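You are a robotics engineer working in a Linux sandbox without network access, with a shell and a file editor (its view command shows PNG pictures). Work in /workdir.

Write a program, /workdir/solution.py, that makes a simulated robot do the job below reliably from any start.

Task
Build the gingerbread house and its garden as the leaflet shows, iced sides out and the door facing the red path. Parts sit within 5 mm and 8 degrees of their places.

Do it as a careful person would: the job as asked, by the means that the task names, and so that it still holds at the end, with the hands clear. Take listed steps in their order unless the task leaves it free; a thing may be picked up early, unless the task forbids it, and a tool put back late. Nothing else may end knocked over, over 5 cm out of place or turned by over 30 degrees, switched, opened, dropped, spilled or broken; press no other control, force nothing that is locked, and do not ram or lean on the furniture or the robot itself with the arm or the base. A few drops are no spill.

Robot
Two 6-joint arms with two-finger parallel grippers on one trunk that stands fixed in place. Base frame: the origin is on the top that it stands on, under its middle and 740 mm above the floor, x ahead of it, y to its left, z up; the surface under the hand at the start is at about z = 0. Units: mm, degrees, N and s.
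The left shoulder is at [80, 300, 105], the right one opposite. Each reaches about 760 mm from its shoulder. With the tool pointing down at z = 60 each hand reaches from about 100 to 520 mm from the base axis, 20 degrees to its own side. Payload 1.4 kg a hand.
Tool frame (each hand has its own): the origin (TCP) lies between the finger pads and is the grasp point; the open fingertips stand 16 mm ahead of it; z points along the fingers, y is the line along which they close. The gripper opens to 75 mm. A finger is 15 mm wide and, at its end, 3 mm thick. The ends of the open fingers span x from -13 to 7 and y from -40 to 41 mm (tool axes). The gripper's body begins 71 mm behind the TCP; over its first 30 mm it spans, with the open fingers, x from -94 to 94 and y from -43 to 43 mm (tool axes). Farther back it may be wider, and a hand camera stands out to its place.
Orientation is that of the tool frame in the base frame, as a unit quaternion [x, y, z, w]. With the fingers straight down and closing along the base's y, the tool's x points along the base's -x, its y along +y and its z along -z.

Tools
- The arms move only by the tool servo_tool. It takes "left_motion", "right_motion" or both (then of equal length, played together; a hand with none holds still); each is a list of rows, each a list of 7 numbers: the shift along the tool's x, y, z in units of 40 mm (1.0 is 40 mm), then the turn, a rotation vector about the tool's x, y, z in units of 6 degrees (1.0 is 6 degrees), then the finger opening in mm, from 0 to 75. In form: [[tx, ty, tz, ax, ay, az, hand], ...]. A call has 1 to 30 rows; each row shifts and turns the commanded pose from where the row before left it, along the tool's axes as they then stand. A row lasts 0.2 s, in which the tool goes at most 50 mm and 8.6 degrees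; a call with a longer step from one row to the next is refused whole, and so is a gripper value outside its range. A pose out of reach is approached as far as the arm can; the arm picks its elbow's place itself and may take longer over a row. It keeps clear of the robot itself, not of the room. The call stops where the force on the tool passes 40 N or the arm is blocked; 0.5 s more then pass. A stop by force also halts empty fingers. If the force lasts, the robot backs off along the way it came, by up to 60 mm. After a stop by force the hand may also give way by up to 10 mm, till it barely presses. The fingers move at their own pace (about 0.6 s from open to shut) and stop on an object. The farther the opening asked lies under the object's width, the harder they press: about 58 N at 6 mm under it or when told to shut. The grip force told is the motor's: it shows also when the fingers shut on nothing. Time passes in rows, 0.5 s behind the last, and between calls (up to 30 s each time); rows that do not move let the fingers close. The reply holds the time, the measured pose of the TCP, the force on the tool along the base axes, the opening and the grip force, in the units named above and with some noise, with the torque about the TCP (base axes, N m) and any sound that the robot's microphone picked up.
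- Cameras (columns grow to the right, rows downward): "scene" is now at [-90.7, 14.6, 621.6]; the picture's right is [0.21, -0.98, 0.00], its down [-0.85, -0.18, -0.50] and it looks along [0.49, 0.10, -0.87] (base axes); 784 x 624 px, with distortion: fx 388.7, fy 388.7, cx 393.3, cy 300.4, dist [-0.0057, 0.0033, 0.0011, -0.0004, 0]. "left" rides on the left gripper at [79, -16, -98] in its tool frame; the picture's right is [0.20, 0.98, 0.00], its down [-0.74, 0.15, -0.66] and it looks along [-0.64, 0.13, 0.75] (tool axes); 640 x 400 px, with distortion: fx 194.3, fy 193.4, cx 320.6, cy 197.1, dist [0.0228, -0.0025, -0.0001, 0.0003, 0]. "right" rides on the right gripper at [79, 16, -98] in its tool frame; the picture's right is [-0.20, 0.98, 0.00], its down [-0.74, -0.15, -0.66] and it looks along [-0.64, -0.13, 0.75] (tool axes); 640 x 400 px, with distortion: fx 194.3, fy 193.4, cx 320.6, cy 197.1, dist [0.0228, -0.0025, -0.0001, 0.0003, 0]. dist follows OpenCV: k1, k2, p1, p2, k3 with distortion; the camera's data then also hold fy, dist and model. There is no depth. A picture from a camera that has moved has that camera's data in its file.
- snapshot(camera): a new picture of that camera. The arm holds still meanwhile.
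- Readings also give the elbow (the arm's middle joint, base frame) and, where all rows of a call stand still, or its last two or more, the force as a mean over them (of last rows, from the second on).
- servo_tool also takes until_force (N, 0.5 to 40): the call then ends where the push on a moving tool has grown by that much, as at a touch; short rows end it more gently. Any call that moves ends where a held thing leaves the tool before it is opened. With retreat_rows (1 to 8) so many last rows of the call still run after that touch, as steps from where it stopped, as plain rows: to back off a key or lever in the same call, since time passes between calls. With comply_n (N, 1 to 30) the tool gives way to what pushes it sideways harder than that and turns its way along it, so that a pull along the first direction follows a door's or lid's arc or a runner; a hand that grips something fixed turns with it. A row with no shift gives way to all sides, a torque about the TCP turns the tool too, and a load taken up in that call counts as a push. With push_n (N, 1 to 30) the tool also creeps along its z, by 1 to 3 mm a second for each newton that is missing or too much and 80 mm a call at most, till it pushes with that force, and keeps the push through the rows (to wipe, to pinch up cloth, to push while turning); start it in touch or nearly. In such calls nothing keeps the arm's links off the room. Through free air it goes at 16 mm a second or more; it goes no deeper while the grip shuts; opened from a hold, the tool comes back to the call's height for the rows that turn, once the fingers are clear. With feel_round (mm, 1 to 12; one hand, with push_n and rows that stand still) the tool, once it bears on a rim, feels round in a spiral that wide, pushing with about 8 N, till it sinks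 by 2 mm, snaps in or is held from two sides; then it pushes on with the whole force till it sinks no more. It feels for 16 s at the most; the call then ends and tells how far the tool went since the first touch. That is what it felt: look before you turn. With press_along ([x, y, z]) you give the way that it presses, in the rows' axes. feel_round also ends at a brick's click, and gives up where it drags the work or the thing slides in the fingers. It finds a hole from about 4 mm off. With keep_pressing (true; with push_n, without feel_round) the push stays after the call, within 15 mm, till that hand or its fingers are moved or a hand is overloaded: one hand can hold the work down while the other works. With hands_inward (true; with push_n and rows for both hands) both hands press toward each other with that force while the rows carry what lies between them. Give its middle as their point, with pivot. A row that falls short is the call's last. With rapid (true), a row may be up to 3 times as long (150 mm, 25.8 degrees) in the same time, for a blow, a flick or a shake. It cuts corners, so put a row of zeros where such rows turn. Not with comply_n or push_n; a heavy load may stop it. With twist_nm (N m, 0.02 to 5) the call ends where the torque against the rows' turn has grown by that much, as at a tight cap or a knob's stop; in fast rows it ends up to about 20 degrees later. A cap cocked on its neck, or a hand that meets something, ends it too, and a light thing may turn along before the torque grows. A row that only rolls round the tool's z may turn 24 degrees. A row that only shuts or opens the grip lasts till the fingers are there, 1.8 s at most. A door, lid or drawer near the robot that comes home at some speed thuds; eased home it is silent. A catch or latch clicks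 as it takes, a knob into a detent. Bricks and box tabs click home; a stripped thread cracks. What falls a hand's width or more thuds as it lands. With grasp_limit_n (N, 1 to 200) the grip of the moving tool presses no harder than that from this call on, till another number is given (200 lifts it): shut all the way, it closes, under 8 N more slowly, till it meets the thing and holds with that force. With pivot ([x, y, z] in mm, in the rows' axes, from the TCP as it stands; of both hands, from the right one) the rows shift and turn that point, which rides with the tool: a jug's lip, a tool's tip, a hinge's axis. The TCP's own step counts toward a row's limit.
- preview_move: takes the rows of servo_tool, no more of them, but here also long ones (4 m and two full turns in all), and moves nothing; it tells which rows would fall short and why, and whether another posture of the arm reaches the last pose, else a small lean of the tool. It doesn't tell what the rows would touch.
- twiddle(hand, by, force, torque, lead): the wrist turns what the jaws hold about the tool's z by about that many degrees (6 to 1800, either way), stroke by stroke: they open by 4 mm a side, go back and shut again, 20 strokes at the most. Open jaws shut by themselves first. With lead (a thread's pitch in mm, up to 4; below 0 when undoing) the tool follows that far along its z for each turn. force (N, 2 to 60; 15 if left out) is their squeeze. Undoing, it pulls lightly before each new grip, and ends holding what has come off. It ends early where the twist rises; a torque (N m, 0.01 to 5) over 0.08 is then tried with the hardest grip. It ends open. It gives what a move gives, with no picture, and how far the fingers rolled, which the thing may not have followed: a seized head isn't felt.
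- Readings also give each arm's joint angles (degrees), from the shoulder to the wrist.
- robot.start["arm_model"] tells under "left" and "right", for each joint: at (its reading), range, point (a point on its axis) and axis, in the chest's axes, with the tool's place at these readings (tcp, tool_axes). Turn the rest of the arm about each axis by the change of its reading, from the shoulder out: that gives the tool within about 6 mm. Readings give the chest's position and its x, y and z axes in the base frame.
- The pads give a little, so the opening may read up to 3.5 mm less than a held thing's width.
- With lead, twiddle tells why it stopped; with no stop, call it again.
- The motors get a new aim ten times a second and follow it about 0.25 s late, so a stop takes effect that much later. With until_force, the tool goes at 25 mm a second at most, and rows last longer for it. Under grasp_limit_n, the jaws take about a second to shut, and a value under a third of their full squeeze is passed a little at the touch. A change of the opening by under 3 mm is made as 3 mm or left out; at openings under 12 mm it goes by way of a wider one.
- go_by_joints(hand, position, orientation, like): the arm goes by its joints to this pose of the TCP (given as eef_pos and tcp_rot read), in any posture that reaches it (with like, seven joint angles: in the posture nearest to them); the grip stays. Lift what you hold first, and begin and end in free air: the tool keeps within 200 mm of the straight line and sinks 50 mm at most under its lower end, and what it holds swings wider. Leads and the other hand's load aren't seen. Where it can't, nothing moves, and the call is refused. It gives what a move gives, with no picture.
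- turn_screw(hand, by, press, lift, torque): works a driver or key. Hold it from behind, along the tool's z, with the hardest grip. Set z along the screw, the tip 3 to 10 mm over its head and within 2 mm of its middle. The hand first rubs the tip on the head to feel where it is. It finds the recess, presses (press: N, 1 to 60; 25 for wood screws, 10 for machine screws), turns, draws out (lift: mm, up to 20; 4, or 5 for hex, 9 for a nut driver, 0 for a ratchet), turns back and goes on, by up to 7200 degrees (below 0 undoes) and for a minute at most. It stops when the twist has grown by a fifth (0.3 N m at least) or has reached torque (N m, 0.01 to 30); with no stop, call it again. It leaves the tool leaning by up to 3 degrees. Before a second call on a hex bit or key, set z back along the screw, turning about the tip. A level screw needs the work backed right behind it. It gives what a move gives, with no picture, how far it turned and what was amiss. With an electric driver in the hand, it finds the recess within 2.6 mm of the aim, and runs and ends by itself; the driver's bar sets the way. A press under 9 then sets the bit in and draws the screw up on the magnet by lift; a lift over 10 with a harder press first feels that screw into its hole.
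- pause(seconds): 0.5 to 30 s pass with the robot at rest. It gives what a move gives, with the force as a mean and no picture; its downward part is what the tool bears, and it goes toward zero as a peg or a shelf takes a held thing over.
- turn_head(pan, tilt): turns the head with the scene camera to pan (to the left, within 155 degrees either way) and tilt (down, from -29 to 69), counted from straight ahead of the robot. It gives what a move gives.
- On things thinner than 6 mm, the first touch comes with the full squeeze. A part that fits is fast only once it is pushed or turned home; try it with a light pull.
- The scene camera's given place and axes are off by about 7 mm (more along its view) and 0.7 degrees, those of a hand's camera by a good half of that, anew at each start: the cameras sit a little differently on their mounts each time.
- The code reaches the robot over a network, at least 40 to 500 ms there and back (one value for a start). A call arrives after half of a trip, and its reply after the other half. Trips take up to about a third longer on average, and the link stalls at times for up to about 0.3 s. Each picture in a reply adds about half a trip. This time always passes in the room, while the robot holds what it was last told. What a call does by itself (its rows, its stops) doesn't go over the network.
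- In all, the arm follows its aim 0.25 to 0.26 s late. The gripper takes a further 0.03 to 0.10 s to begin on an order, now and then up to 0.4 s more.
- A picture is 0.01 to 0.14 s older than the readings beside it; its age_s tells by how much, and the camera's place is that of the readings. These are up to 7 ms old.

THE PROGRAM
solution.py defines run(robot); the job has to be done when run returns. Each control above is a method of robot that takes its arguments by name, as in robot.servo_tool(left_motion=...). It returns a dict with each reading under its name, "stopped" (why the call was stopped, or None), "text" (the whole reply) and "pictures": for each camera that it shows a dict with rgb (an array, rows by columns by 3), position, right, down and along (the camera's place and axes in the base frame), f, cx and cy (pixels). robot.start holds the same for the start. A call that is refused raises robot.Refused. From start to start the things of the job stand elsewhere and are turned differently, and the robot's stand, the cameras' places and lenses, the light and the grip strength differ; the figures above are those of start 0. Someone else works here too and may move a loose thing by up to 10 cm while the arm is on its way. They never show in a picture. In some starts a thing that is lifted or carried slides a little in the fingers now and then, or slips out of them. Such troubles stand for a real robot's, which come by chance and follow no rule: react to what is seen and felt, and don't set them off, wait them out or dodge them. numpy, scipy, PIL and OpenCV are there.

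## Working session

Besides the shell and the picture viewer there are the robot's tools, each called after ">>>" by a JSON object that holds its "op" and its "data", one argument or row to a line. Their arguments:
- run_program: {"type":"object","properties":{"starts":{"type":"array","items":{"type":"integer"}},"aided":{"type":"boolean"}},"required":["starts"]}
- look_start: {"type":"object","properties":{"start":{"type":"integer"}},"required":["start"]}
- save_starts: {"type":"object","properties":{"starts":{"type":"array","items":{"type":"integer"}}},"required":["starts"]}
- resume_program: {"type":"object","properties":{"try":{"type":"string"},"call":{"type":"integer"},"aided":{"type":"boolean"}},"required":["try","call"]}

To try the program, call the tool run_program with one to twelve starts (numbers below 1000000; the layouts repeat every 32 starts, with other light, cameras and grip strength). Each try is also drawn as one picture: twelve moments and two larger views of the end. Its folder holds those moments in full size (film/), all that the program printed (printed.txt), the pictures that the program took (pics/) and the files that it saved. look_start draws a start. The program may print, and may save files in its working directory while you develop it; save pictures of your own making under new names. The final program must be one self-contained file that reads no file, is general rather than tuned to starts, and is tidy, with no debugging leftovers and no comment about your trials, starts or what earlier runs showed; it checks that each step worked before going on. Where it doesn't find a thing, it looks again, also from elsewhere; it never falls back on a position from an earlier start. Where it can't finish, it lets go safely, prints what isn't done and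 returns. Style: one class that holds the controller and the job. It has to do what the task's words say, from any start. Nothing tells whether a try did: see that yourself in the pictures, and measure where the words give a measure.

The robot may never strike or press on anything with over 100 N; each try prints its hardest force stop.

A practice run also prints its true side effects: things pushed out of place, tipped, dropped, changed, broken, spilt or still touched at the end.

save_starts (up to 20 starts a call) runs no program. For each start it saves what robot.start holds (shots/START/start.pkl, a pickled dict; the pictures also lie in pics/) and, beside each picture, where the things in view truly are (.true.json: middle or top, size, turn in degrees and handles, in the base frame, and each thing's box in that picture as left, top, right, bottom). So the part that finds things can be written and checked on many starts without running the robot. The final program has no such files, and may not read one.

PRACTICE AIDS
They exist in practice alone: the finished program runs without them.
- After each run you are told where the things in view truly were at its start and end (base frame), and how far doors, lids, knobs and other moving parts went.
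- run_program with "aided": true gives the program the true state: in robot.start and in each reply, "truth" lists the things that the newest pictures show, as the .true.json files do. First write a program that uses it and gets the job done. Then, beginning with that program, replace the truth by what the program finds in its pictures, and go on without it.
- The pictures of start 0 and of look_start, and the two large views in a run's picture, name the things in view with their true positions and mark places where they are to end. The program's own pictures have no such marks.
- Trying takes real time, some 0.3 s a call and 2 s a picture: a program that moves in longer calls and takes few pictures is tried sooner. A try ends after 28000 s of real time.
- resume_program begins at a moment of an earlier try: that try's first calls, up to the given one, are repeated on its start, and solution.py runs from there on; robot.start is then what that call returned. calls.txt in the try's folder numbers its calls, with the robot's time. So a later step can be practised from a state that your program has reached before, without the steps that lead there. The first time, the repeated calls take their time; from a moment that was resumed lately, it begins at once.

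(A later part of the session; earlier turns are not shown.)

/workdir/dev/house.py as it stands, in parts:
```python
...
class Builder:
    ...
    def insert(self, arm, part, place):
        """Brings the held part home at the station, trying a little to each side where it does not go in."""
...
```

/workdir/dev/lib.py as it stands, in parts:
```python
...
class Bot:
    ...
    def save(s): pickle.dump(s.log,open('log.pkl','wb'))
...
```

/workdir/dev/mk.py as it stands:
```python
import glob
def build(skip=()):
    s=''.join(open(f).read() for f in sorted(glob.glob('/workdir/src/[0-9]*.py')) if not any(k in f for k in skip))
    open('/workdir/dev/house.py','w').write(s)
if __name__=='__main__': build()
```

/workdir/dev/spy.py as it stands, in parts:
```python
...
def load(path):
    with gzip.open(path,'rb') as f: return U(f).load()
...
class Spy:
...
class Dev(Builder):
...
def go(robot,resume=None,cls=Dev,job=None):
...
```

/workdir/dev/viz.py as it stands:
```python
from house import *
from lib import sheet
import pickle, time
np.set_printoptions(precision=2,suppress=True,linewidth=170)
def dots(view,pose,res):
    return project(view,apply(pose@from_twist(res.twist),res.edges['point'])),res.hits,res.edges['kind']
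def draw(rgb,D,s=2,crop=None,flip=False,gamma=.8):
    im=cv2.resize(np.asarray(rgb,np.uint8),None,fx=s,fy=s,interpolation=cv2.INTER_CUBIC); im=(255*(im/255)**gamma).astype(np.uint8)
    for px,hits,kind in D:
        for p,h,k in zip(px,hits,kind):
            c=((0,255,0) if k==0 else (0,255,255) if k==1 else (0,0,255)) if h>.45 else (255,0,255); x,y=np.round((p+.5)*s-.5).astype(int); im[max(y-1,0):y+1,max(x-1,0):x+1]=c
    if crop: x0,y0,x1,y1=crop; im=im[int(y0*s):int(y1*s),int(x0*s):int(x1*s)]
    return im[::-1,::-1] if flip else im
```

>>> {"op": "run_program", "data": {
  "starts": [16,17,18,19,20,21,22,23,24,25]
}}

```text
start 16: the program ran to its end; ended at 1806 s after 997 calls; force stops 0; side effects: none; picture: runs/031_start16/film.png
truly, at the start (base frame, mm): snow board middle [345.0, 110.0, 9.0], turned -90.0 degrees; front gable middle [393.0, 516.0, 68.0], turned 1.0 degrees; side wall middle [395.0, 390.0, 40.0], turned 1.0 degrees; roof panel middle [230.0, 202.0, 29.0], turned 108.0 degrees; lower tree half middle [457.0, -89.0, 39.0], turned 0.0 degrees; upper tree half middle [457.0, -217.0, 45.0], turned 0.0 degrees; garden fence middle [381.0, -89.0, 27.0], turned 0.0 degrees; back gable middle [394.0, 454.0, 68.0], turned 1.0 degrees; side wall middle [397.0, 326.0, 40.0], turned 1.0 degrees; roof panel middle [215.0, 521.0, 29.0], turned -71.0 degrees; lower tree half middle [457.0, -153.0, 39.0], turned 0.0 degrees; upper tree half middle [457.0, -281.0, 45.0], turned 0.0 degrees; garden fence middle [381.0, -153.0, 27.0], turned 0.0 degrees; gingerbread man middle [381.0, -217.0, 37.0], turned 0.0 degrees; candy stick middle [235.0, -185.0, 26.0], turned -90.0 degrees; red lollipop middle [648.0, -176.0, 8.0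], turned -3.0 degrees
truly, at the end (base frame, mm): snow board middle [345.0, 110.0, 9.0], turned -90.0 degrees; front gable middle [312.0, 110.0, 70.0], turned -90.0 degrees; roof panel middle [372.0, 67.0, 108.0], turned -90.0 degrees; lower tree half middle [293.0, 215.0, 41.0], turned -90.0 degrees; upper tree half middle [294.0, 216.0, 59.0], turned 0.0 degrees; garden fence middle [255.0, 163.0, 29.0], turned -90.0 degrees; back gable middle [432.0, 110.0, 70.0], turned 90.0 degrees; roof panel middle [373.0, 153.0, 108.0], turned -90.0 degrees; lower tree half middle [294.0, 4.0, 41.0], turned 90.0 degrees; upper tree half middle [296.0, 5.0, 59.0], turned 1.0 degrees; garden fence middle [255.0, 57.0, 29.0], turned 91.0 degrees; gingerbread man middle [255.0, 110.0, 39.0], turned 90.0 degrees; candy stick middle [373.0, 110.0, 140.0], turned 0.0 degrees; red lollipop middle [365.0, 218.0, 40.0], turned -11.0 degrees; orange lollipop middle [420.0, 218.0, 40.0], turned -11.0 degrees; yellow gumdrop middle [348.0, -1.0, 21.0], turned -71.0 degrees
Trying again: the right arm cannot reach that far
The house and its garden are built.

start 17: the program ran to its end; ended at 2171 s after 1204 calls; force stops 0; side effects: none; picture: runs/031_start17/film.png
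truly, at the start (base frame, mm): snow board middle [329.0, -218.0, 9.0], turned -90.0 degrees; front gable middle [415.0, 171.0, 68.0], turned 0.0 degrees; side wall middle [415.0, 45.0, 40.0], turned 0.0 degrees; roof panel middle [167.0, -29.0, 27.0], turned -102.0 degrees; lower tree half middle [457.0, -439.0, 39.0], turned 0.0 degrees; upper tree half middle [457.0, -567.0, 45.0], turned 0.0 degrees; garden fence middle [381.0, -439.0, 27.0], turned 0.0 degrees; back gable middle [415.0, 109.0, 68.0], turned 0.0 degrees; side wall middle [415.0, -19.0, 40.0], turned 0.0 degrees; roof panel middle [174.0, 139.0, 28.0], turned -77.0 degrees; lower tree half middle [457.0, -503.0, 39.0], turned 0.0 degrees; upper tree half middle [457.0, -631.0, 45.0], turned 0.0 degrees; garden fence middle [381.0, -503.0, 27.0], turned 0.0 degrees; gingerbread man middle [381.0, -567.0, 37.0], turned 0.0 degrees; candy stick middle [235.0, -535.0, 26.0], turned -90.0 degrees; red lollipop middle [437.0, -684.0, 16.0], turned 19.0 degrees
truly, at the end (base frame, mm): snow board middle [329.0, -218.0, 9.0], turned -90.0 degrees; front gable middle [296.0, -217.0, 70.0], turned -90.0 degrees; roof panel middle [358.0, -260.0, 108.0], turned 90.0 degrees; lower tree half middle [277.0, -112.0, 41.0], turned 90.0 degrees; upper tree half middle [276.0, -112.0, 59.0], turned 0.0 degrees; garden fence middle [239.0, -166.0, 29.0], turned 90.0 degrees; back gable middle [417.0, -217.0, 70.0], turned 90.0 degrees; roof panel middle [359.0, -174.0, 108.0], turned -90.0 degrees; lower tree half middle [278.0, -324.0, 41.0], turned 90.0 degrees; upper tree half middle [278.0, -323.0, 59.0], turned 0.0 degrees; garden fence middle [239.0, -270.0, 29.0], turned 89.0 degrees; gingerbread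 man middle [240.0, -218.0, 39.0], turned 90.0 degrees; candy stick middle [356.0, -217.0, 140.0], turned 0.0 degrees; red lollipop middle [349.0, -110.0, 40.0], turned 9.0 degrees; orange lollipop middle [405.0, -110.0, 40.0], turned 26.0 degrees; yellow gumdrop middle [332.0, -328.0, 21.0], turned -88.0 degrees
The house and its garden are built.

start 18: the program ran to its end; ended at 2882 s after 1262 calls; force stops 0; side effects: none; picture: runs/031_start18/film.png
truly, at the start (base frame, mm): snow board middle [320.0, 124.0, 9.0], turned -91.0 degrees; front gable middle [411.0, 512.0, 68.0], turned -1.0 degrees; side wall middle [409.0, 386.0, 40.0], turned -1.0 degrees; roof panel middle [231.0, 262.0, 31.0], turned 140.0 degrees; lower tree half middle [457.0, -89.0, 39.0], turned 0.0 degrees; upper tree half middle [457.0, -217.0, 45.0], turned 0.0 degrees; garden fence middle [381.0, -89.0, 27.0], turned 0.0 degrees; back gable middle [410.0, 450.0, 68.0], turned -1.0 degrees; side wall middle [408.0, 322.0, 40.0], turned -1.0 degrees; roof panel middle [217.0, 504.0, 29.0], turned -90.0 degrees; lower tree half middle [457.0, -153.0, 39.0], turned 0.0 degrees; upper tree half middle [457.0, -281.0, 45.0], turned 0.0 degrees; garden fence middle [381.0, -153.0, 27.0], turned 0.0 degrees; gingerbread man middle [381.0, -217.0, 37.0], turned 0.0 degrees; candy stick middle [235.0, -185.0, 26.0], turned -90.0 degrees; red lollipop middle [111.0, 36.0, 8.0], turned 150.0 degrees
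truly, at the end (base frame, mm): snow board middle [320.0, 124.0, 9.0], turned -91.0 degrees; front gable middle [286.0, 126.0, 70.0], turned -91.0 degrees; side wall middle [348.0, 176.0, 42.0], turned 179.0 degrees; roof panel middle [346.0, 82.0, 108.0], turned 89.0 degrees; lower tree half middle [270.0, 230.0, 41.0], turned -91.0 degrees; upper tree half middle [270.0, 230.0, 59.0], turned -1.0 degrees; garden fence middle [231.0, 178.0, 29.0], turned -91.0 degrees; back gable middle [407.0, 124.0, 70.0], turned 89.0 degrees; roof panel middle [348.0, 168.0, 108.0], turned -91.0 degrees; lower tree half middle [266.0, 20.0, 41.0], turned 89.0 degrees; upper tree half middle [265.0, 20.0, 59.0], turned -1.0 degrees; garden fence middle [229.0, 73.0, 29.0], turned 89.0 degrees; gingerbread man middle [230.0, 127.0, 39.0], turned 89.0 degrees; candy stick middle [348.0, 125.0, 140.0], turned -1.0 degrees; red lollipop middle [341.0, 232.0, 40.0], turned -7.0 degrees; orange lollipop middle [396.0, 230.0, 40.0], turned 37.0 degrees
Trying again: no way to take the orange lollipop to its place
Trying again: no way to take the orange lollipop to its place
Trying again: no way to take the orange lollipop to its place
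Trying again: no way to take the orange lollipop to its place
Trying again: no way to take the orange lollipop to its place
Trying again: no way to take the orange lollipop to its place
Trying again: no way to take the orange lollipop to its place
Trying again: no way to take the orange lollipop to its place
Trying again: no way to take the orange lollipop to its place
Trying again: the right arm fell short
Trying again: the right arm fell short
Trying again: the right arm fell short
Trying again: the right arm fell short
Trying again: the right arm fell short
Trying again: the right arm fell short
Trying again: cannot put the green gumdrop down
Trying again: the right arm fell short
Trying again: the right arm fell short
Trying again: the right arm fell short
Trying again: the right arm fell short
Trying again: the right arm fell short
Trying again: the right arm fell short
Trying again: the right arm fell short
Trying again: the right arm fell short
Trying again: no way to take the purple gumdrop to its place
Trying again: no way to take the purple gumdrop to its place
Trying again: no way to take the purple gumdrop to its place
Trying again: the right arm fell short
Trying again: the right arm fell short
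Trying again: the right arm fell short
Trying again: the right arm fell short
Trying again: the right arm fell short
Trying again: the yellow gumdrop is not where it was seen
Trying again: no way to take the orange lollipop to its place
Trying again: no way to take the orange lollipop to its place
Trying again: no way to take the orange lollipop to its place
Trying again: no way to take the orange lollipop to its place
Trying again: no way to take the orange lollipop to its place
Trying again: no way to take the orange lollipop to its place
Trying again: no way to take the orange lollipop to its place
Trying again: no way to take the orange lollipop to its place
The house and its garden are built.

start 19: the program ran to its end; ended at 1871 s after 990 calls; force stops 0; side effects: none; picture: runs/031_start19/film.png
truly, at the start (base frame, mm): snow board middle [343.0, 163.0, 9.0], turned -91.0 degrees; front gable middle [413.0, 588.0, 68.0], turned 1.0 degrees; side wall middle [416.0, 462.0, 40.0], turned 1.0 degrees; roof panel middle [183.0, 165.0, 22.0], turned -15.0 degrees; lower tree half middle [457.0, -39.0, 39.0], turned 0.0 degrees; upper tree half middle [457.0, -167.0, 45.0], turned 0.0 degrees; garden fence middle [381.0, -39.0, 27.0], turned 0.0 degrees; back gable middle [415.0, 526.0, 68.0], turned 1.0 degrees; side wall middle [417.0, 398.0, 40.0], turned 1.0 degrees; roof panel middle [224.0, 562.0, 29.0], turned -100.0 degrees; lower tree half middle [457.0, -103.0, 39.0], turned 0.0 degrees; upper tree half middle [457.0, -231.0, 45.0], turned 0.0 degrees; garden fence middle [381.0, -103.0, 27.0], turned 0.0 degrees; gingerbread man middle [381.0, -167.0, 37.0], turned 0.0 degrees; candy stick middle [235.0, -135.0,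 26.0], turned -90.0 degrees; red lollipop middle [604.0, -123.0, 8.0], turned -22.0 degrees
truly, at the end (base frame, mm): snow board middle [343.0, 163.0, 9.0], turned -91.0 degrees; front gable middle [309.0, 163.0, 70.0], turned -91.0 degrees; roof panel middle [369.0, 119.0, 108.0], turned -91.0 degrees; lower tree half middle [293.0, 271.0, 41.0], turned -91.0 degrees; upper tree half middle [294.0, 271.0, 59.0], turned -2.0 degrees; garden fence middle [254.0, 217.0, 29.0], turned -91.0 degrees; back gable middle [429.0, 161.0, 70.0], turned 89.0 degrees; roof panel middle [370.0, 205.0, 108.0], turned -91.0 degrees; lower tree half middle [288.0, 58.0, 41.0], turned 89.0 degrees; upper tree half middle [288.0, 59.0, 59.0], turned -1.0 degrees; garden fence middle [252.0, 112.0, 29.0], turned 89.0 degrees; gingerbread man middle [253.0, 164.0, 39.0], turned 88.0 degrees; candy stick middle [371.0, 162.0, 140.0], turned -1.0 degrees; red lollipop middle [364.0, 270.0, 40.0], turned 126.0 degrees; orange lollipop middle [420.0, 270.0, 40.0], turned 16.0 degrees; yellow gumdrop middle [343.0, 52.0, 21.0], turned 33.0 degrees
The house and its garden are built.

start 20: the program ran to its end; ended at 1928 s after 1067 calls; force stops 0; side effects: none; picture: runs/031_start20/film.png
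truly, at the start (base frame, mm): snow board middle [340.0, 161.0, 9.0], turned -90.0 degrees; front gable middle [424.0, 551.0, 68.0], turned 0.0 degrees; side wall middle [425.0, 424.0, 40.0], turned 0.0 degrees; roof panel middle [285.0, 289.0, 31.0], turned -166.0 degrees; lower tree half middle [457.0, -39.0, 39.0], turned 0.0 degrees; upper tree half middle [457.0, -167.0, 45.0], turned 0.0 degrees; garden fence middle [381.0, -39.0, 27.0], turned 0.0 degrees; back gable middle [425.0, 488.0, 68.0], turned 0.0 degrees; side wall middle [425.0, 360.0, 40.0], turned 0.0 degrees; roof panel middle [220.0, 597.0, 26.0], turned -108.0 degrees; lower tree half middle [457.0, -103.0, 39.0], turned 0.0 degrees; upper tree half middle [457.0, -231.0, 45.0], turned 0.0 degrees; garden fence middle [381.0, -103.0, 27.0], turned 0.0 degrees; gingerbread man middle [381.0, -167.0, 37.0], turned 0.0 degrees; candy stick middle [235.0, -135.0, 26.0], turned -90.0 degrees; red lollipop middle [458.0, -353.0, 8.0], turned -165.0 degrees
truly, at the end (base frame, mm): snow board middle [340.0, 161.0, 9.0], turned -90.0 degrees; front gable middle [307.0, 161.0, 70.0], turned -90.0 degrees; roof panel middle [369.0, 119.0, 108.0], turned 90.0 degrees; lower tree half middle [289.0, 267.0, 41.0], turned -90.0 degrees; upper tree half middle [289.0, 267.0, 59.0], turned 0.0 degrees; garden fence middle [250.0, 213.0, 29.0], turned -90.0 degrees; back gable middle [429.0, 162.0, 70.0], turned 91.0 degrees; roof panel middle [367.0, 204.0, 108.0], turned 90.0 degrees; lower tree half middle [288.0, 54.0, 41.0], turned 90.0 degrees; upper tree half middle [287.0, 54.0, 59.0], turned 0.0 degrees; garden fence middle [251.0, 109.0, 29.0], turned 91.0 degrees; gingerbread man middle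 [251.0, 161.0, 39.0], turned 91.0 degrees; candy stick middle [367.0, 161.0, 140.0], turned 0.0 degrees; red lollipop middle [360.0, 269.0, 40.0], turned -2.0 degrees; orange lollipop middle [415.0, 270.0, 40.0], turned 39.0 degrees; yellow gumdrop middle [344.0, 51.0, 21.0], turned 85.0 degrees
The house and its garden are built.

start 21: the program ran to its end; ended at 2716 s after 1137 calls; force stops 0; side effects: none; picture: runs/031_start21/film.png
truly, at the start (base frame, mm): snow board middle [345.0, 160.0, 9.0], turned -90.0 degrees; front gable middle [423.0, 546.0, 68.0], turned 2.0 degrees; side wall middle [427.0, 420.0, 40.0], turned 2.0 degrees; roof panel middle [199.0, 109.0, 25.0], turned -63.0 degrees; lower tree half middle [457.0, -39.0, 39.0], turned 0.0 degrees; upper tree half middle [457.0, -167.0, 45.0], turned 0.0 degrees; garden fence middle [381.0, -39.0, 27.0], turned 0.0 degrees; back gable middle [425.0, 484.0, 68.0], turned 2.0 degrees; side wall middle [428.0, 356.0, 40.0], turned 2.0 degrees; roof panel middle [184.0, 469.0, 27.0], turned -173.0 degrees; lower tree half middle [457.0, -103.0, 39.0], turned 0.0 degrees; upper tree half middle [457.0, -231.0, 45.0], turned 0.0 degrees; garden fence middle [381.0, -103.0, 27.0], turned 0.0 degrees; gingerbread man middle [381.0, -167.0, 37.0], turned 0.0 degrees; candy stick middle [235.0, -135.0, 26.0], turned -90.0 degrees; red lollipop middle [494.0, -329.0, 8.0], turned -82.0 degrees
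truly, at the end (base frame, mm): snow board middle [345.0, 160.0, 9.0], turned -90.0 degrees; front gable middle [312.0, 161.0, 70.0], turned -90.0 degrees; roof panel middle [372.0, 118.0, 108.0], turned 90.0 degrees; lower tree half middle [292.0, 267.0, 41.0], turned -90.0 degrees; upper tree half middle [293.0, 268.0, 59.0], turned 0.0 degrees; garden fence middle [255.0, 213.0, 29.0], turned -89.0 degrees; back gable middle [433.0, 161.0, 70.0], turned 90.0 degrees; side wall middle [373.0, 109.0, 42.0], turned 0.0 degrees; roof panel middle [373.0, 204.0, 108.0], turned 90.0 degrees; lower tree half middle [292.0, 54.0, 41.0], turned 90.0 degrees; upper tree half middle [291.0, 54.0, 59.0], turned 1.0 degrees; garden fence middle [255.0, 107.0, 29.0], turned 91.0 degrees; gingerbread man middle [255.0, 161.0, 39.0], turned 89.0 degrees; candy stick middle [374.0, 161.0, 140.0], turned 0.0 degrees; red lollipop middle [364.0, 271.0, 40.0], turned 6.0 degrees; orange lollipop middle [313.0, 11.0, 8.0], turned 110.0 degrees
Trying again: the roof is not where it was seen
Trying again: no way to take the orange lollipop to its place
Trying again: no way to take the orange lollipop to its place
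Trying again: no way to take the orange lollipop to its place
Trying again: no way to take the orange lollipop to its place
Trying again: no way to take the orange lollipop to its place
Trying again: no way to take the orange lollipop to its place
Trying again: no way to take the orange lollipop to its place
Trying again: no way to take the orange lollipop to its place
Trying again: no way to take the orange lollipop to its place
Trying again: the right arm stopped in row 1 (right hand): the held thing left the tool; the commanded pose is now the measured one
Trying again: the right arm stopped in row 1 (right hand): the held thing left the tool; the commanded pose is now the measured one
Trying again: the fingers missed the orange lollipop
Trying again: the right arm stopped in row 1 (right hand): the held thing left the tool; the commanded pose is now the measured one
Trying again: the right arm stopped in row 1 (right hand): the held thing left the tool; the commanded pose is now the measured one
Trying again: no way to take the orange lollipop to its place
Trying again: no way to take the orange lollipop to its place
Trying again: no way to take the orange lollipop to its place
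Trying again: no way to take the orange lollipop to its place
Trying again: no way to take the orange lollipop to its place
Trying again: no way to take the orange lollipop to its place
Trying again: no way to take the orange lollipop to its place
Trying again: no way to take the orange lollipop to its place
Trying again: no way to take the orange lollipop to its place
Not in place: orange lollipop

start 22: the program ran to its end; ended at 2445 s after 1072 calls; force stops 0; side effects: none; picture: runs/031_start22/film.png
truly, at the start (base frame, mm): snow board middle [325.0, -210.0, 9.0], turned -92.0 degrees; front gable middle [422.0, 177.0, 68.0], turned -2.0 degrees; side wall middle [418.0, 50.0, 40.0], turned -2.0 degrees; roof panel middle [201.0, -27.0, 29.0], turned -179.0 degrees; lower tree half middle [457.0, -439.0, 39.0], turned 0.0 degrees; upper tree half middle [457.0, -567.0, 45.0], turned 0.0 degrees; garden fence middle [381.0, -439.0, 27.0], turned 0.0 degrees; back gable middle [420.0, 114.0, 68.0], turned -2.0 degrees; side wall middle [416.0, -14.0, 40.0], turned -2.0 degrees; roof panel middle [179.0, 181.0, 27.0], turned -162.0 degrees; lower tree half middle [457.0, -503.0, 39.0], turned 0.0 degrees; upper tree half middle [457.0, -631.0, 45.0], turned 0.0 degrees; garden fence middle [381.0, -503.0, 27.0], turned 0.0 degrees; gingerbread man middle [381.0, -567.0, 37.0], turned 0.0 degrees; candy stick middle [235.0, -535.0, 26.0], turned -90.0 degrees; red lollipop middle [636.0, -496.0, 8.0], turned 44.0 degrees
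truly, at the end (base frame, mm): snow board middle [325.0, -210.0, 9.0], turned -92.0 degrees; front gable middle [291.0, -208.0, 70.0], turned -92.0 degrees; side wall middle [354.0, -160.0, 42.0], turned 179.0 degrees; roof panel middle [351.0, -253.0, 108.0], turned 88.0 degrees; lower tree half middle [276.0, -103.0, 41.0], turned 88.0 degrees; upper tree half middle [276.0, -103.0, 59.0], turned -2.0 degrees; garden fence middle [237.0, -156.0, 29.0], turned 88.0 degrees; back gable middle [412.0, -212.0, 70.0], turned 88.0 degrees; roof panel middle [354.0, -167.0, 108.0], turned -92.0 degrees; lower tree half middle [269.0, -315.0, 41.0], turned 88.0 degrees; upper tree half middle [269.0, -315.0, 59.0], turned -2.0 degrees; garden fence middle [233.0, -260.0, 29.0], turned 87.0 degrees; gingerbread man middle [235.0, -206.0, 39.0], turned 86.0 degrees; candy stick middle [352.0, -210.0, 140.0], turned -2.0 degrees; red lollipop middle [636.0, -496.0, 8.0], turned 44.0 degrees; orange lollipop middle [400.0, -104.0, 40.0], turned 64.0 degrees
Trying again: no way to take the red lollipop to its place
Trying again: no way to take the red lollipop to its place
Trying again: no way to take the red lollipop to its place
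Trying again: no way to take the red lollipop to its place
Trying again: no way to take the red lollipop to its place
Trying again: no way to take the red lollipop to its place
Trying again: no way to take the red lollipop to its place
Trying again: no way to take the red lollipop to its place
Trying again: no way to take the red lollipop to its place
Trying again: no way to take the red lollipop to its place
Trying again: no way to take the red lollipop to its place
Trying again: no way to take the red lollipop to its place
Trying again: no way to take the red lollipop to its place
Trying again: no way to take the red lollipop to its place
Trying again: no way to take the red lollipop to its place
Trying again: no way to take the red lollipop to its place
Trying again: no way to take the red lollipop to its place
Trying again: no way to take the red lollipop to its place
Trying again: no way to take the red lollipop to its place
Trying again: no way to take the red lollipop to its place
Trying again: no way to take the red lollipop to its place
Trying again: no way to take the red lollipop to its place
Trying again: no way to take the red lollipop to its place
Not in place: red lollipop

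start 23: the program ran to its end; ended at 2387 s after 1250 calls; force stops 0; side effects: none; picture: runs/031_start23/film.png
truly, at the start (base frame, mm): snow board middle [345.0, 160.0, 9.0], turned -90.0 degrees; front gable middle [399.0, 556.0, 68.0], turned -1.0 degrees; side wall middle [396.0, 429.0, 40.0], turned -1.0 degrees; roof panel middle [204.0, 560.0, 29.0], turned 167.0 degrees; lower tree half middle [457.0, -39.0, 39.0], turned 0.0 degrees; upper tree half middle [457.0, -167.0, 45.0], turned 0.0 degrees; garden fence middle [381.0, -39.0, 27.0], turned 0.0 degrees; back gable middle [398.0, 493.0, 68.0], turned -1.0 degrees; side wall middle [395.0, 365.0, 40.0], turned -1.0 degrees; roof panel middle [221.0, 226.0, 27.0], turned -155.0 degrees; lower tree half middle [457.0, -103.0, 39.0], turned 0.0 degrees; upper tree half middle [457.0, -231.0, 45.0], turned 0.0 degrees; garden fence middle [381.0, -103.0, 27.0], turned 0.0 degrees; gingerbread man middle [381.0, -167.0, 37.0], turned 0.0 degrees; candy stick middle [235.0, -135.0, 26.0], turned -90.0 degrees; red lollipop middle [268.0, -351.0, 8.0], turned -53.0 degrees
truly, at the end (base frame, mm): snow board middle [345.0, 160.0, 9.0], turned -90.0 degrees; front gable middle [313.0, 161.0, 70.0], turned -90.0 degrees; roof panel middle [374.0, 203.0, 108.0], turned 90.0 degrees; lower tree half middle [292.0, 267.0, 41.0], turned -90.0 degrees; upper tree half middle [293.0, 266.0, 59.0], turned 0.0 degrees; garden fence middle [255.0, 213.0, 29.0], turned -90.0 degrees; back gable middle [433.0, 161.0, 70.0], turned 90.0 degrees; roof panel middle [375.0, 118.0, 108.0], turned 90.0 degrees; lower tree half middle [293.0, 55.0, 41.0], turned 90.0 degrees; upper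 tree half middle [293.0, 55.0, 59.0], turned 0.0 degrees; garden fence middle [255.0, 107.0, 29.0], turned 90.0 degrees; gingerbread man middle [256.0, 161.0, 39.0], turned 90.0 degrees; candy stick middle [372.0, 161.0, 140.0], turned 0.0 degrees; red lollipop middle [366.0, 266.0, 40.0], turned 21.0 degrees; orange lollipop middle [420.0, 267.0, 40.0], turned -1.0 degrees; yellow gumdrop middle [348.0, 50.0, 21.0], turned 3.0 degrees
Trying again: the yellow gumdrop slipped out of the left hand
Trying again: the candy stick does not sit in its place
The house and its garden are built.

start 24: the program ran to its end; ended at 1953 s after 921 calls; force stops 0; side effects: none; picture: runs/031_start24/film.png
truly, at the start (base frame, mm): snow board middle [329.0, 187.0, 9.0], turned -87.0 degrees; front gable middle [396.0, 580.0, 68.0], turned 3.0 degrees; side wall middle [402.0, 453.0, 40.0], turned 3.0 degrees; roof panel middle [269.0, 376.0, 30.0], turned 168.0 degrees; lower tree half middle [457.0, -39.0, 39.0], turned 0.0 degrees; upper tree half middle [457.0, -167.0, 45.0], turned 0.0 degrees; garden fence middle [381.0, -39.0, 27.0], turned 0.0 degrees; back gable middle [399.0, 517.0, 68.0], turned 3.0 degrees; side wall middle [405.0, 389.0, 40.0], turned 3.0 degrees; roof panel middle [238.0, 568.0, 29.0], turned 138.0 degrees; lower tree half middle [457.0, -103.0, 39.0], turned 0.0 degrees; upper tree half middle [457.0, -231.0, 45.0], turned 0.0 degrees; garden fence middle [381.0, -103.0, 27.0], turned 0.0 degrees; gingerbread man middle [381.0, -167.0, 37.0], turned 0.0 degrees; candy stick middle [235.0, -135.0, 26.0], turned -90.0 degrees; red lollipop middle [577.0, -100.0, 8.0], turned -46.0 degrees
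truly, at the end (base frame, mm): snow board middle [329.0, 187.0, 9.0], turned -87.0 degrees; front gable middle [296.0, 185.0, 70.0], turned -88.0 degrees; roof panel middle [359.0, 145.0, 108.0], turned 92.0 degrees; lower tree half middle [273.0, 289.0, 41.0], turned -87.0 degrees; upper tree half middle [274.0, 288.0, 59.0], turned 2.0 degrees; garden fence middle [237.0, 234.0, 29.0], turned -87.0 degrees; back gable middle [416.0, 190.0, 70.0], turned 93.0 degrees; roof panel middle [355.0, 231.0, 108.0], turned 92.0 degrees; lower tree half middle [282.0, 80.0, 41.0], turned 93.0 degrees; upper tree half middle [283.0, 80.0, 59.0], turned 3.0 degrees; garden fence middle [241.0, 130.0, 29.0], turned 92.0 degrees; gingerbread man middle [240.0, 182.0, 39.0], turned 93.0 degrees; candy stick middle [357.0, 188.0, 140.0], turned 2.0 degrees; red lollipop middle [345.0, 296.0, 40.0], turned 91.0 degrees; orange lollipop middle [399.0, 298.0, 40.0], turned 25.0 degrees; yellow gumdrop middle [337.0, 77.0, 21.0], turned -128.0 degrees
The house and its garden are built.

start 25: the program ran to its end; ended at 1960 s after 1075 calls; force stops 0; side effects: none; picture: runs/031_start25/film.png
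truly, at the start (base frame, mm): snow board middle [344.0, -148.0, 9.0], turned -88.0 degrees; front gable middle [423.0, 255.0, 68.0], turned -2.0 degrees; side wall middle [418.0, 128.0, 40.0], turned -2.0 degrees; roof panel middle [230.0, -167.0, 29.0], turned 29.0 degrees; lower tree half middle [457.0, -339.0, 39.0], turned 0.0 degrees; upper tree half middle [457.0, -467.0, 45.0], turned 0.0 degrees; garden fence middle [381.0, -339.0, 27.0], turned 0.0 degrees; back gable middle [420.0, 192.0, 68.0], turned -2.0 degrees; side wall middle [415.0, 64.0, 40.0], turned -2.0 degrees; roof panel middle [226.0, 221.0, 29.0], turned 26.0 degrees; lower tree half middle [457.0, -403.0, 39.0], turned 0.0 degrees; upper tree half middle [457.0, -531.0, 45.0], turned 0.0 degrees; garden fence middle [381.0, -403.0, 27.0], turned 0.0 degrees; gingerbread man middle [381.0, -467.0, 37.0], turned 0.0 degrees; candy stick middle [235.0, -435.0, 26.0], turned -90.0 degrees; red lollipop middle [492.0, -633.0, 8.0], turned 8.0 degrees
truly, at the end (base frame, mm): snow board middle [344.0, -148.0, 9.0], turned -88.0 degrees; front gable middle [311.0, -148.0, 70.0], turned -88.0 degrees; side wall middle [371.0, -95.0, 42.0], turned -178.0 degrees; roof panel middle [373.0, -189.0, 108.0], turned -88.0 degrees; lower tree half middle [289.0, -42.0, 41.0], turned 92.0 degrees; upper tree half middle [289.0, -43.0, 59.0], turned 2.0 degrees; garden fence middle [253.0, -99.0, 29.0], turned 92.0 degrees; back gable middle [432.0, -145.0, 70.0], turned 92.0 degrees; roof panel middle [369.0, -104.0, 108.0], turned 92.0 degrees; lower tree half middle [296.0, -254.0, 41.0], turned 92.0 degrees; upper tree half middle [296.0, -254.0, 59.0], turned 2.0 degrees; garden fence middle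 [256.0, -203.0, 29.0], turned 91.0 degrees; gingerbread man middle [255.0, -150.0, 39.0], turned 92.0 degrees; candy stick middle [371.0, -146.0, 140.0], turned 2.0 degrees; red lollipop middle [363.0, -39.0, 40.0], turned 116.0 degrees; orange lollipop middle [416.0, -37.0, 40.0], turned 119.0 degrees
The house and its garden are built.
```

```bash
cd /workdir
ls runs/031_start18 runs/031_start18/pics | head -20; head -5 runs/031_start18/calls.txt; cat dev/t7.py; cat dev/mc.py
```

```text
runs/031_start18:
calls.txt
film
film.png
pics
printed.txt
solution.py

runs/031_start18/pics:
000_left.json
000_left.png
000_right.json
000_right.png
000_scene.json
000_scene.png
010_scene.json
010_scene.png
011_scene.json
011_scene.png
013_scene.json
1 4.1 s servo_tool
2 8.4 s servo_tool
3 8.7 s preview_move
4 12.1 s servo_tool
5 12.4 s preview_move
import mk; mk.build()
from viz import *
import json,sys,traceback,os,re
L=pickle.load(open('layouts.pkl','rb'))
class Fake:
    Refused=KeyError
    def __init__(s,st): s.start=st; s.rows=0; s.calls=0
class Sim(Builder):
    def play(s,arm,path,**k):
        P=tool_pose(arm.side,np.vstack([arm.command,path])); S=inverse(P[:-1])@P[1:]
        assert length(S[:,:3,3]).max()<50 and Rotation.from_matrix(S[:,:3,:3]).magnitude().max()<8.6*DEGREE,(length(S[:,:3,3]).max(),Rotation.from_matrix(S[:,:3,:3]).magnitude().max()/DEGREE)
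        arm.parked=False; arm.command=arm.joints=path[-1]; s.robot.rows+=len(path); s.robot.calls+=1
        arm.width=arm.opening if arm.opening>4 else arm.gw; arm.squeeze=15
    def permitted(s,arm,path): return s.self_gap(arm,path,not s.other(arm).held).min()>-3
    def dismiss(s,a): a.witness=False
    def face(s,*a,**k): return False
    def route(s,arm,goal,berth):
        s.dbg=(arm.command.round(),goal.round(),s.arm_clearance(arm,np.array([arm.command,goal])),arm.held and arm.held.name); r=super().route(arm,goal,berth); s.dbg=''; return r
    def look(s,*a): return True
    def inspect(s,p): pass
    def review(s): pass
    def watch(s,*a): return [True]
    def note_setback(s,part,e): part.setbacks+=1; part.berth+=10*isinstance(e,Hemmed); s.line+='\n  !%s %s\n'%(e,getattr(s,'dbg','')); s.dbg=''; s.nerr+=1
    def plan(s,part,seat,direct=True):
        t=time.time(); r=super().plan(part,seat,direct); s.info=(r.arm.name[0] if r.spare>10 else r.arm.name[0].upper(),r.cost,time.time()-t); return r
    def pick(s,arm,part,g): arm.gw=g.width; super().pick(arm,part,g)
    def take(s,arm,part,g):
        s.t0=np.degrees(np.arccos(-s.where(arm)[2,2]*.99999)); super().take(arm,part,g)
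    def release(s,arm,part,place):
        s.line+='%s:%s%.0f(%.0f>%.0f)%s '%(part.name.replace(' ','')[:7],*s.info[:2],s.t0,np.degrees(np.arccos(-s.where(arm)[2,2]*.99999)),'' if any(place is x for x in s.seats) else '~'+getattr(place,'name','T')[:7]); s.pt+=s.info[2]
        super().release(arm,part,place)
def make(s):
    st=pickle.load(open(f'../shots/{s}/start.pkl','rb')); b=Sim(Fake(st)); T=L[s]; b.line=''; b.info=('?',0,0); b.pt=0; b.nerr=0
    def flat(W,z): return shift(W[0,3],W[1,3],z)@spin('z',to_twist(W)[5]/DEGREE)
    for t,(n,W,f) in zip(b.tops,T): b.reset(t,None,flat(W,18 if n=='board' else 16),ON_TABLE); t.found=True
    for p in b.parts: p.found=p.parent is not None
    b.surroundings=[(SHAPES[form],b.where(b.trays['tray'])@pose) for form,pose in SURROUNDINGS.items()]
    for (n,W,f),p in zip(T[-5:],b.parts[-5:]):
        if not f: W=b.resting_places(p,1,p.kind.rests)[0].pose
        for _ in range(30):
            H=apply(W,p.shape.hull); G=b.ground(H)
            if 'roof' in n or G.min()==G.max(): break
            W=shift(*unit((H[G==G.min()].mean(0)-H[G==G.max()].mean(0))*[1,1,0]))@W
        H=apply(W,p.shape.hull); W=shift(0,0,-(H[:,2]-b.ground(H)).min())@W
        b.reset(p,None,W,ON_TABLE); p.found=True
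    for a in b.arms.values(): b.glide(a,shift(-15,0,45)@b.where(a)@spin('y',-15))
    return b
if __name__=='__main__':
  for s in map(int,sys.argv[1:]):
    b=make(s); t0=time.time()
    for seat in b.seats:
        seat.tries=14
        try:
            while not seat.part and seat.tries>0: b.work_on(seat)
            if not seat.part: raise Trouble('gave up')
        except Trouble as e:
            b.line+='\n  !!%s: %s %s\n'%(seat.name,e,getattr(b,'dbg',''))
            p=[p for p in b.parts if p.name==seat.form and any(p is x for x in b.spare_parts())][0]
            for a in b.arms.values(): p=a.held or p; a.held=None; a.command=a.joints=PARK*[a.side,1,1,1,1,1]
            b.reset(p,b.board,seat.pose,IN_SLOT); seat.part=p; p.station=seat
    if os.environ.get('Q'): b.line=' '.join(w for w in re.sub(r'\(array.*','',b.line).replace('\n','').split(' ') if not re.match(r'\w+:[lrLR](\d|1\d|2[0-4])\([^~]*$',w)); b.line=re.sub(r'(![^!:]*?)(\s*\1)+',r'\1 xN',re.sub(' +',' ',b.line)); b.line=re.sub(r'\(\d+>\d+\)','',b.line); print(s,b.line,[x.name for x in b.seats if not x.part],'%.0fs'%(time.time()-t0),flush=True); continue
    print(s,b.line,'\n  rows',b.robot.rows,'calls',b.robot.calls,'time %.0f plan %.0f'%(time.time()-t0,b.pt),flush=True)
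# loose things moved by up to 10 cm: is there a grasp?
from t7 import *
import collections
rng=np.random.default_rng(int(os.environ.get('SEED',0))); N=int(os.environ.get('N',12)); bad=[]; count=collections.Counter(); fails=collections.Counter()
def built(s):
    b=make(s)
    for seat in b.seats[:4]:
        p=[p for p in b.spare_parts() if p.name==seat.form][0]; p.station.part=None; b.reset(p,b.board,seat.pose,IN_SLOT); seat.part=p; p.station=seat
    for a in b.arms.values(): a.command=a.joints=PARK*[a.side,1,1,1,1,1]
    for p in b.loose_parts():
        if b.over_board(p): b.reset(p,None,b.resting_places(p,1,p.kind.rests)[0].pose,ON_TABLE)
    return b
def cheapest(b,p):
    best=np.inf
    for p.spare in (ROOMY,SNUG):
        best=min(best,b.costs_at(p,b.departure(p)).min())
        if best<20: break
    return best
if __name__=='__main__':
  for s in map(int,sys.argv[1:]):
    b=built(s); TR=inverse(b.where(b.trays['tray']))
    for p in b.parts[-8:]:
        W0=b.where(p); keep=(p.parent,p.pose,p.station); H=apply(W0,p.shape.hull); g0=b.ground(H).max()
        if b.ground(H).min()!=g0:
            g0=b.ground(b.middle(p)[None])[0]; W0=shift(*W0[:2,3],g0)@spin('z',rng.uniform(0,360))@p.kind.rests[0]
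        for _ in range(N if p.parent is None else N//3):
            for _ in range(50):
                a=rng.uniform(0,7); r=rng.uniform(50,100); W=shift(*(W0[:3,3]+[r*np.cos(a),r*np.sin(a),0]))@spin('z',rng.uniform(-30,30))@shift(*-W0[:3,3])@W0
                H=apply(W,p.shape.hull); G=b.ground(H)
                if G.max()==g0==b.ground(W[None,:3,3])[0] and b.clearance(specks(H)[None],b.obstacles(p,*b.tops),table=False)[0]>1 and W[0,3]>20: break
            else: continue
            b.reset(p,None,W,ON_TABLE); p.station=None; c=cheapest(b,p); k=p.name.split()[-1]; count[k]+=1
            if not np.isfinite(c): fails[k]+=1; bad.append((s,b.parts.index(p),W)); print('%d %s base%s tray%s ax%s'%(s,p.name[:7],W[:3,3].round().astype(int).tolist(),(TR@W)[:2,3].round().astype(int).tolist(),W[:3,2].round(1).tolist()),flush=True) if os.environ.get('V') else 0
        b.reset(p,keep[0],keep[1],ON_TABLE); p.station=keep[2]
  print({k:'%d/%d'%(fails[k],count[k]) for k in count}); pickle.dump(bad,open('/tmp/bad_%s.pkl'%sys.argv[1],'wb'))
```

>>> {"op": "save_starts", "data": {
  "starts": [16,17,18,19,20,21,22,23,24,25]
}}

```text
shots/16: start.pkl, pics/000_scene.true.json, pics/000_right.true.json, pics/000_left.true.json
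shots/17: start.pkl, pics/000_scene.true.json, pics/000_right.true.json, pics/000_left.true.json
shots/18: start.pkl, pics/000_scene.true.json, pics/000_right.true.json, pics/000_left.true.json
shots/19: start.pkl, pics/000_scene.true.json, pics/000_right.true.json, pics/000_left.true.json
shots/20: start.pkl, pics/000_scene.true.json, pics/000_right.true.json, pics/000_left.true.json
shots/21: start.pkl, pics/000_scene.true.json, pics/000_right.true.json, pics/000_left.true.json
shots/22: start.pkl, pics/000_scene.true.json, pics/000_right.true.json, pics/000_left.true.json
shots/23: start.pkl, pics/000_scene.true.json, pics/000_right.true.json, pics/000_left.true.json
shots/24: start.pkl, pics/000_scene.true.json, pics/000_right.true.json, pics/000_left.true.json
shots/25: start.pkl, pics/000_scene.true.json, pics/000_right.true.json, pics/000_left.true.json
```

```bash
cd /workdir; python - <<'EOF'
import json,glob
for s in range(0,26):
    seen={}
    for f in glob.glob(f'shots/{s}/pics/*.true.json'):
        t=json.load(open(f)); t=t['things'] if isinstance(t,dict) else t
        for x in t:
            if 'lolli' in x['name'] or 'yellow' in x['name'] or 'board' in x['name']: seen[x['name']]=(list(map(int,x['centre'])),int(x['yaw']),int(x.get('tilt',0)))
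    print(s,{k[:6]:v for k,v in seen.items()})
EOF
cat dev/t6.py | head -40
```

```text
0 {'snow b': ([360, 160, 9], -88, 0), 'red lo': ([171, -137, 8], 142, 81)}
1 {'snow b': ([308, 167, 9], -93, 0), 'red lo': ([427, -279, 16], -35, 99)}
2 {'snow b': ([327, -120, 9], -92, 0), 'red lo': ([490, -634, 8], 140, 81)}
3 {'snow b': ([345, 160, 9], -90, 0), 'red lo': ([553, -143, 8], 130, 81)}
4 {'snow b': ([353, -136, 9], -90, 0), 'red lo': ([343, -648, 8], 87, 81)}
5 {'snow b': ([356, -233, 9], -97, 0), 'red lo': ([291, -731, 8], 36, 81)}
6 {'snow b': ([317, 120, 9], -81, 0), 'red lo': ([393, -367, 8], 118, 81)}
7 {'snow b': ([341, 159, 9], -85, 0), 'red lo': ([113, 7, 8], -85, 81)}
8 {'snow b': ([337, 169, 9], -90, 0), 'red lo': ([327, -276, 16], 37, 100)}
9 {'snow b': ([330, 153, 9], -88, 0), 'red lo': ([182, -147, 16], -136, 99)}
10 {'snow b': ([339, 171, 9], -103, 0), 'red lo': ([577, -153, 8], 81, 81)}
11 {'snow b': ([332, 150, 9], -90, 0), 'red lo': ([424, -266, 18], 29, 106)}
12 {'snow b': ([335, 164, 9], -82, 0), 'red lo': ([543, -119, 8], 6, 81)}
13 {'snow b': ([348, -148, 9], -90, 0), 'red lo': ([408, -642, 8], 38, 81)}
14 {'snow b': ([335, -143, 9], -94, 0), 'red lo': ([534, -502, 8], 16, 81)}
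15 {'snow b': ([309, -149, 9], -92, 0), 'red lo': ([186, -520, 15], -22, 99)}
16 {'snow b': ([345, 110, 9], -90, 0), 'red lo': ([648, -176, 8], -3, 81)}
17 {'snow b': ([329, -218, 9], -90, 0), 'red lo': ([437, -684, 16], 19, 98)}
18 {'snow b': ([320, 124, 9], -91, 0), 'red lo': ([111, 36, 8], 150, 81)}
19 {'snow b': ([343, 163, 9], -91, 0), 'red lo': ([604, -123, 8], -22, 81)}
20 {'snow b': ([340, 161, 9], -90, 0), 'red lo': ([458, -353, 8], -165, 81)}
21 {'snow b': ([345, 160, 9], -90, 0), 'red lo': ([494, -329, 8], -82, 81)}
22 {'snow b': ([325, -210, 9], -92, 0), 'red lo': ([636, -496, 8], 44, 81)}
23 {'snow b': ([345, 160, 9], -90, 0), 'red lo': ([268, -351, 8], -53, 81)}
24 {'snow b': ([329, 187, 9], -87, 0), 'red lo': ([577, -100, 8], -46, 81)}
25 {'snow b': ([344, -148, 9], -88, 0), 'red lo': ([492, -633, 8], 8, 81)}
import mk; mk.build()
from viz import *
import json,sys
ims=[]; out={}
class Fake:
    def __init__(s,st): s.start=st
    def snapshot(s,camera): return s.start
for s in range(16):
    st=pickle.load(open(f'../shots/{s}/start.pkl','rb')); b=Builder(Fake(st)); t0=time.time()
    b.glide=b.park=b.turn_head=b.search=lambda *a,**k:None; b.face=lambda *a,**k:False
    sc=b.scan; b.scan=lambda v,t,g,c,least:sc(v,t,g,c,min(least,3))
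    try: b.survey()
    except Trouble as e: print(s,e); continue
    line='%d %.1fs '%(s,time.time()-t0); v=b.take_view(b.scene); D=[]
    for p in b.parts[-5:]:
        if p.found:
            r=b.fit(v,p); W=b.where(p); line+='| %s %s tilt %.0f q%.2f e%.0f '%(p.name[:6],b.middle(p).round(),np.degrees(np.arccos(W[2,2])),r.quality,r.evidence)
            D.append(dots(v,inverse(b.where(v.camera))@W,r))
    print(line); ims.append(draw(st['pictures']['scene']['rgb'],D,1,(0,150,784,480)))
    out[s]=[(t.name,b.where(t),t.found) for t in b.things]
pickle.dump(out,open('layouts.pkl','wb'))
sheet(ims[-8:],"../pics/a.png",2,list(out)[-8:])
```

View /workdir/runs/031_start18/film.png

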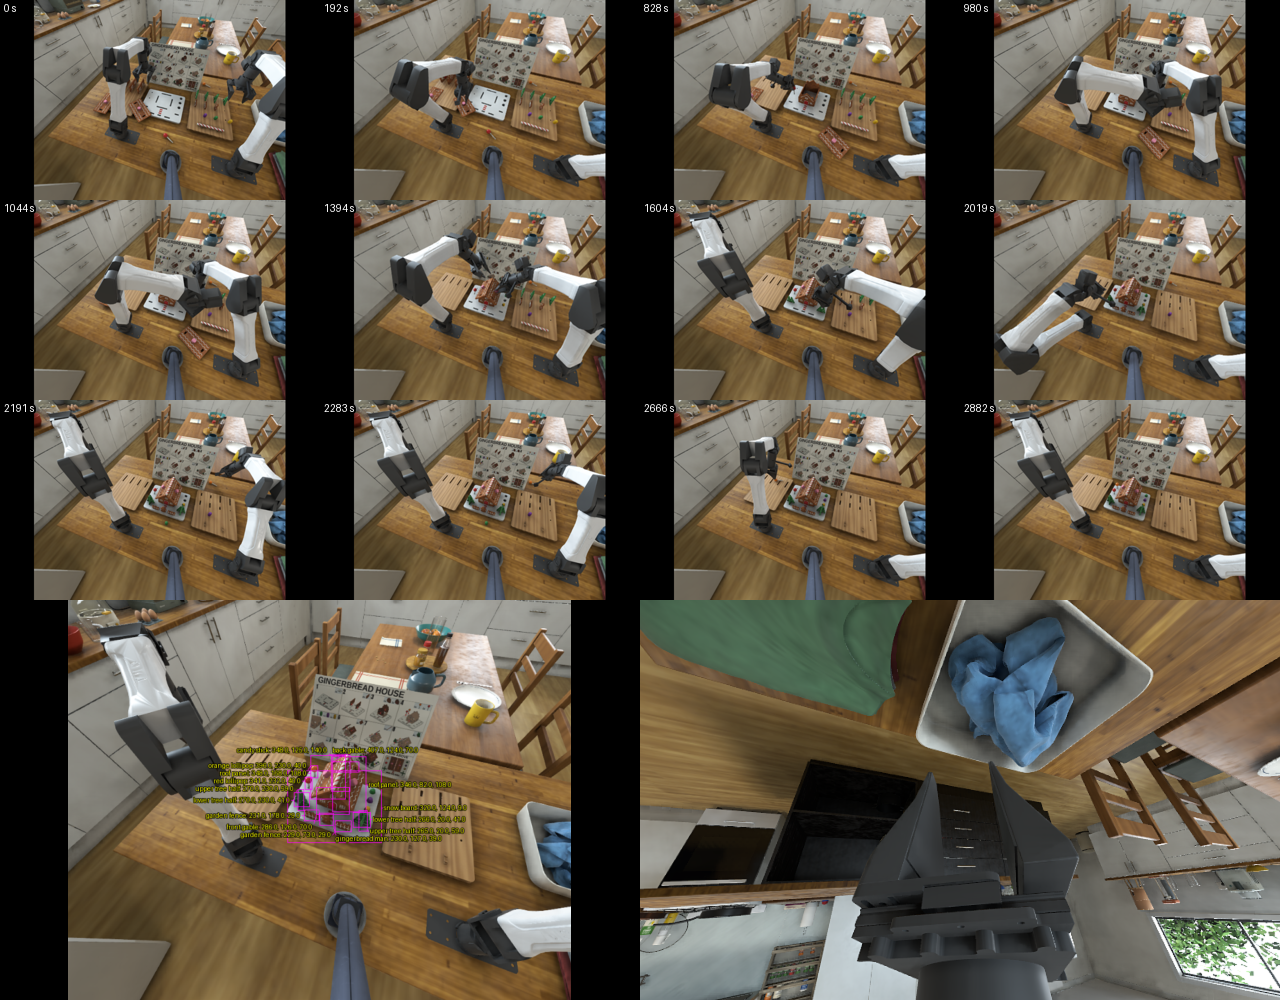

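View /workdir/runs/031_start21/film.png

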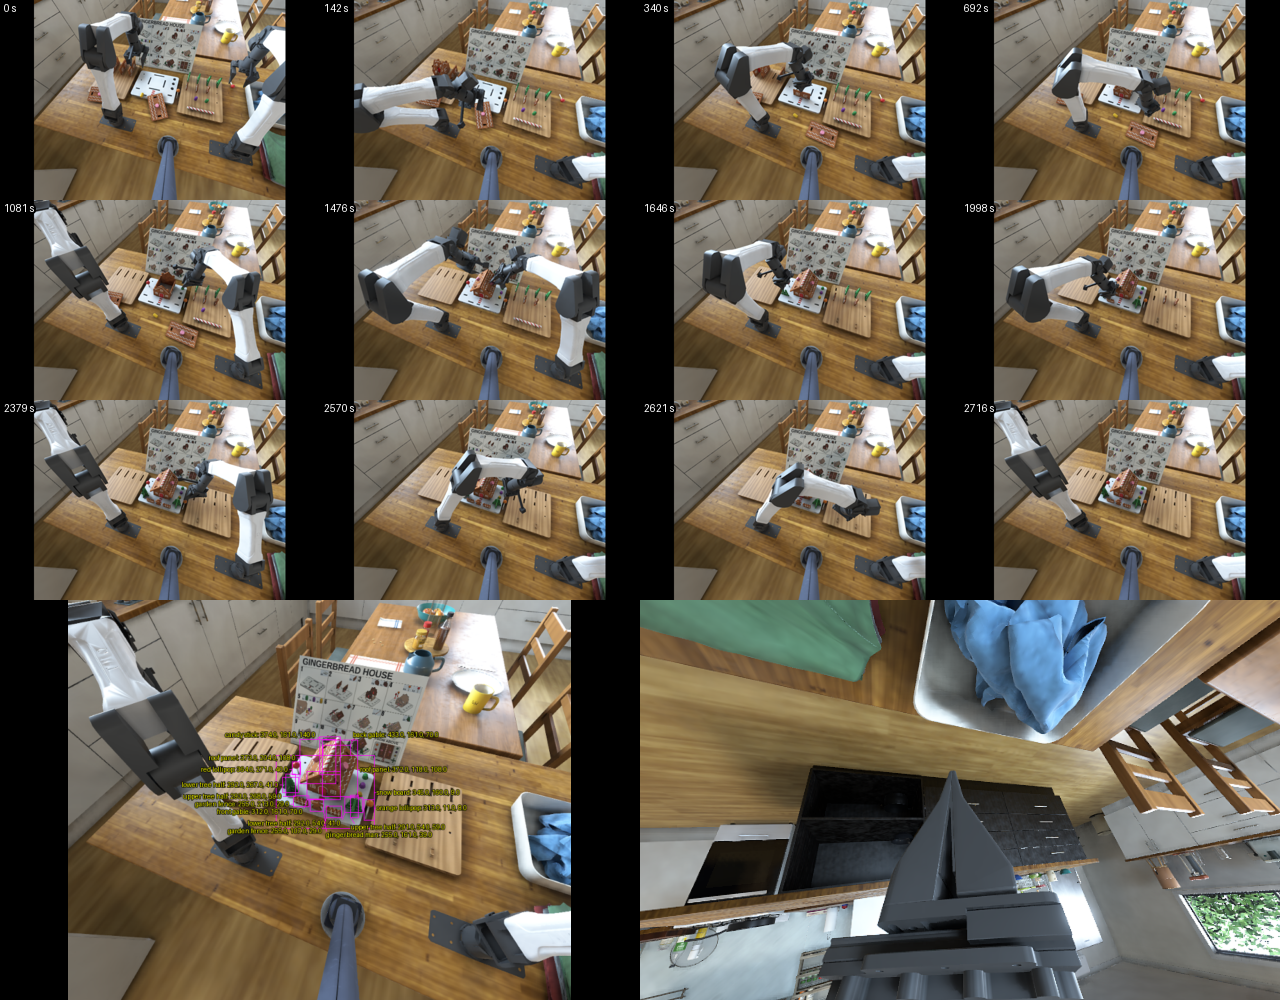

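```bash
cd /workdir; cat > solution.py <<'EOF'
import sys; sys.path.insert(0,'/workdir/dev')
from spy import *
def run(robot):
    Spy.limit=760; Dev.most=3; go(robot)
EOF
python - <<'EOF'
from PIL import Image
ims=[Image.open(f'/workdir/shots/{s}/pics/000_scene.png').crop((200,120,784,460)).resize((876,510)) for s in (18,21,22,16)]
W=Image.new('RGB',(1752,1020))
for k,i in enumerate(ims): W.paste(i,(876*(k%2),510*(k//2)))
W.save('/tmp/v.png')
EOF
```

```text
(no output)
```

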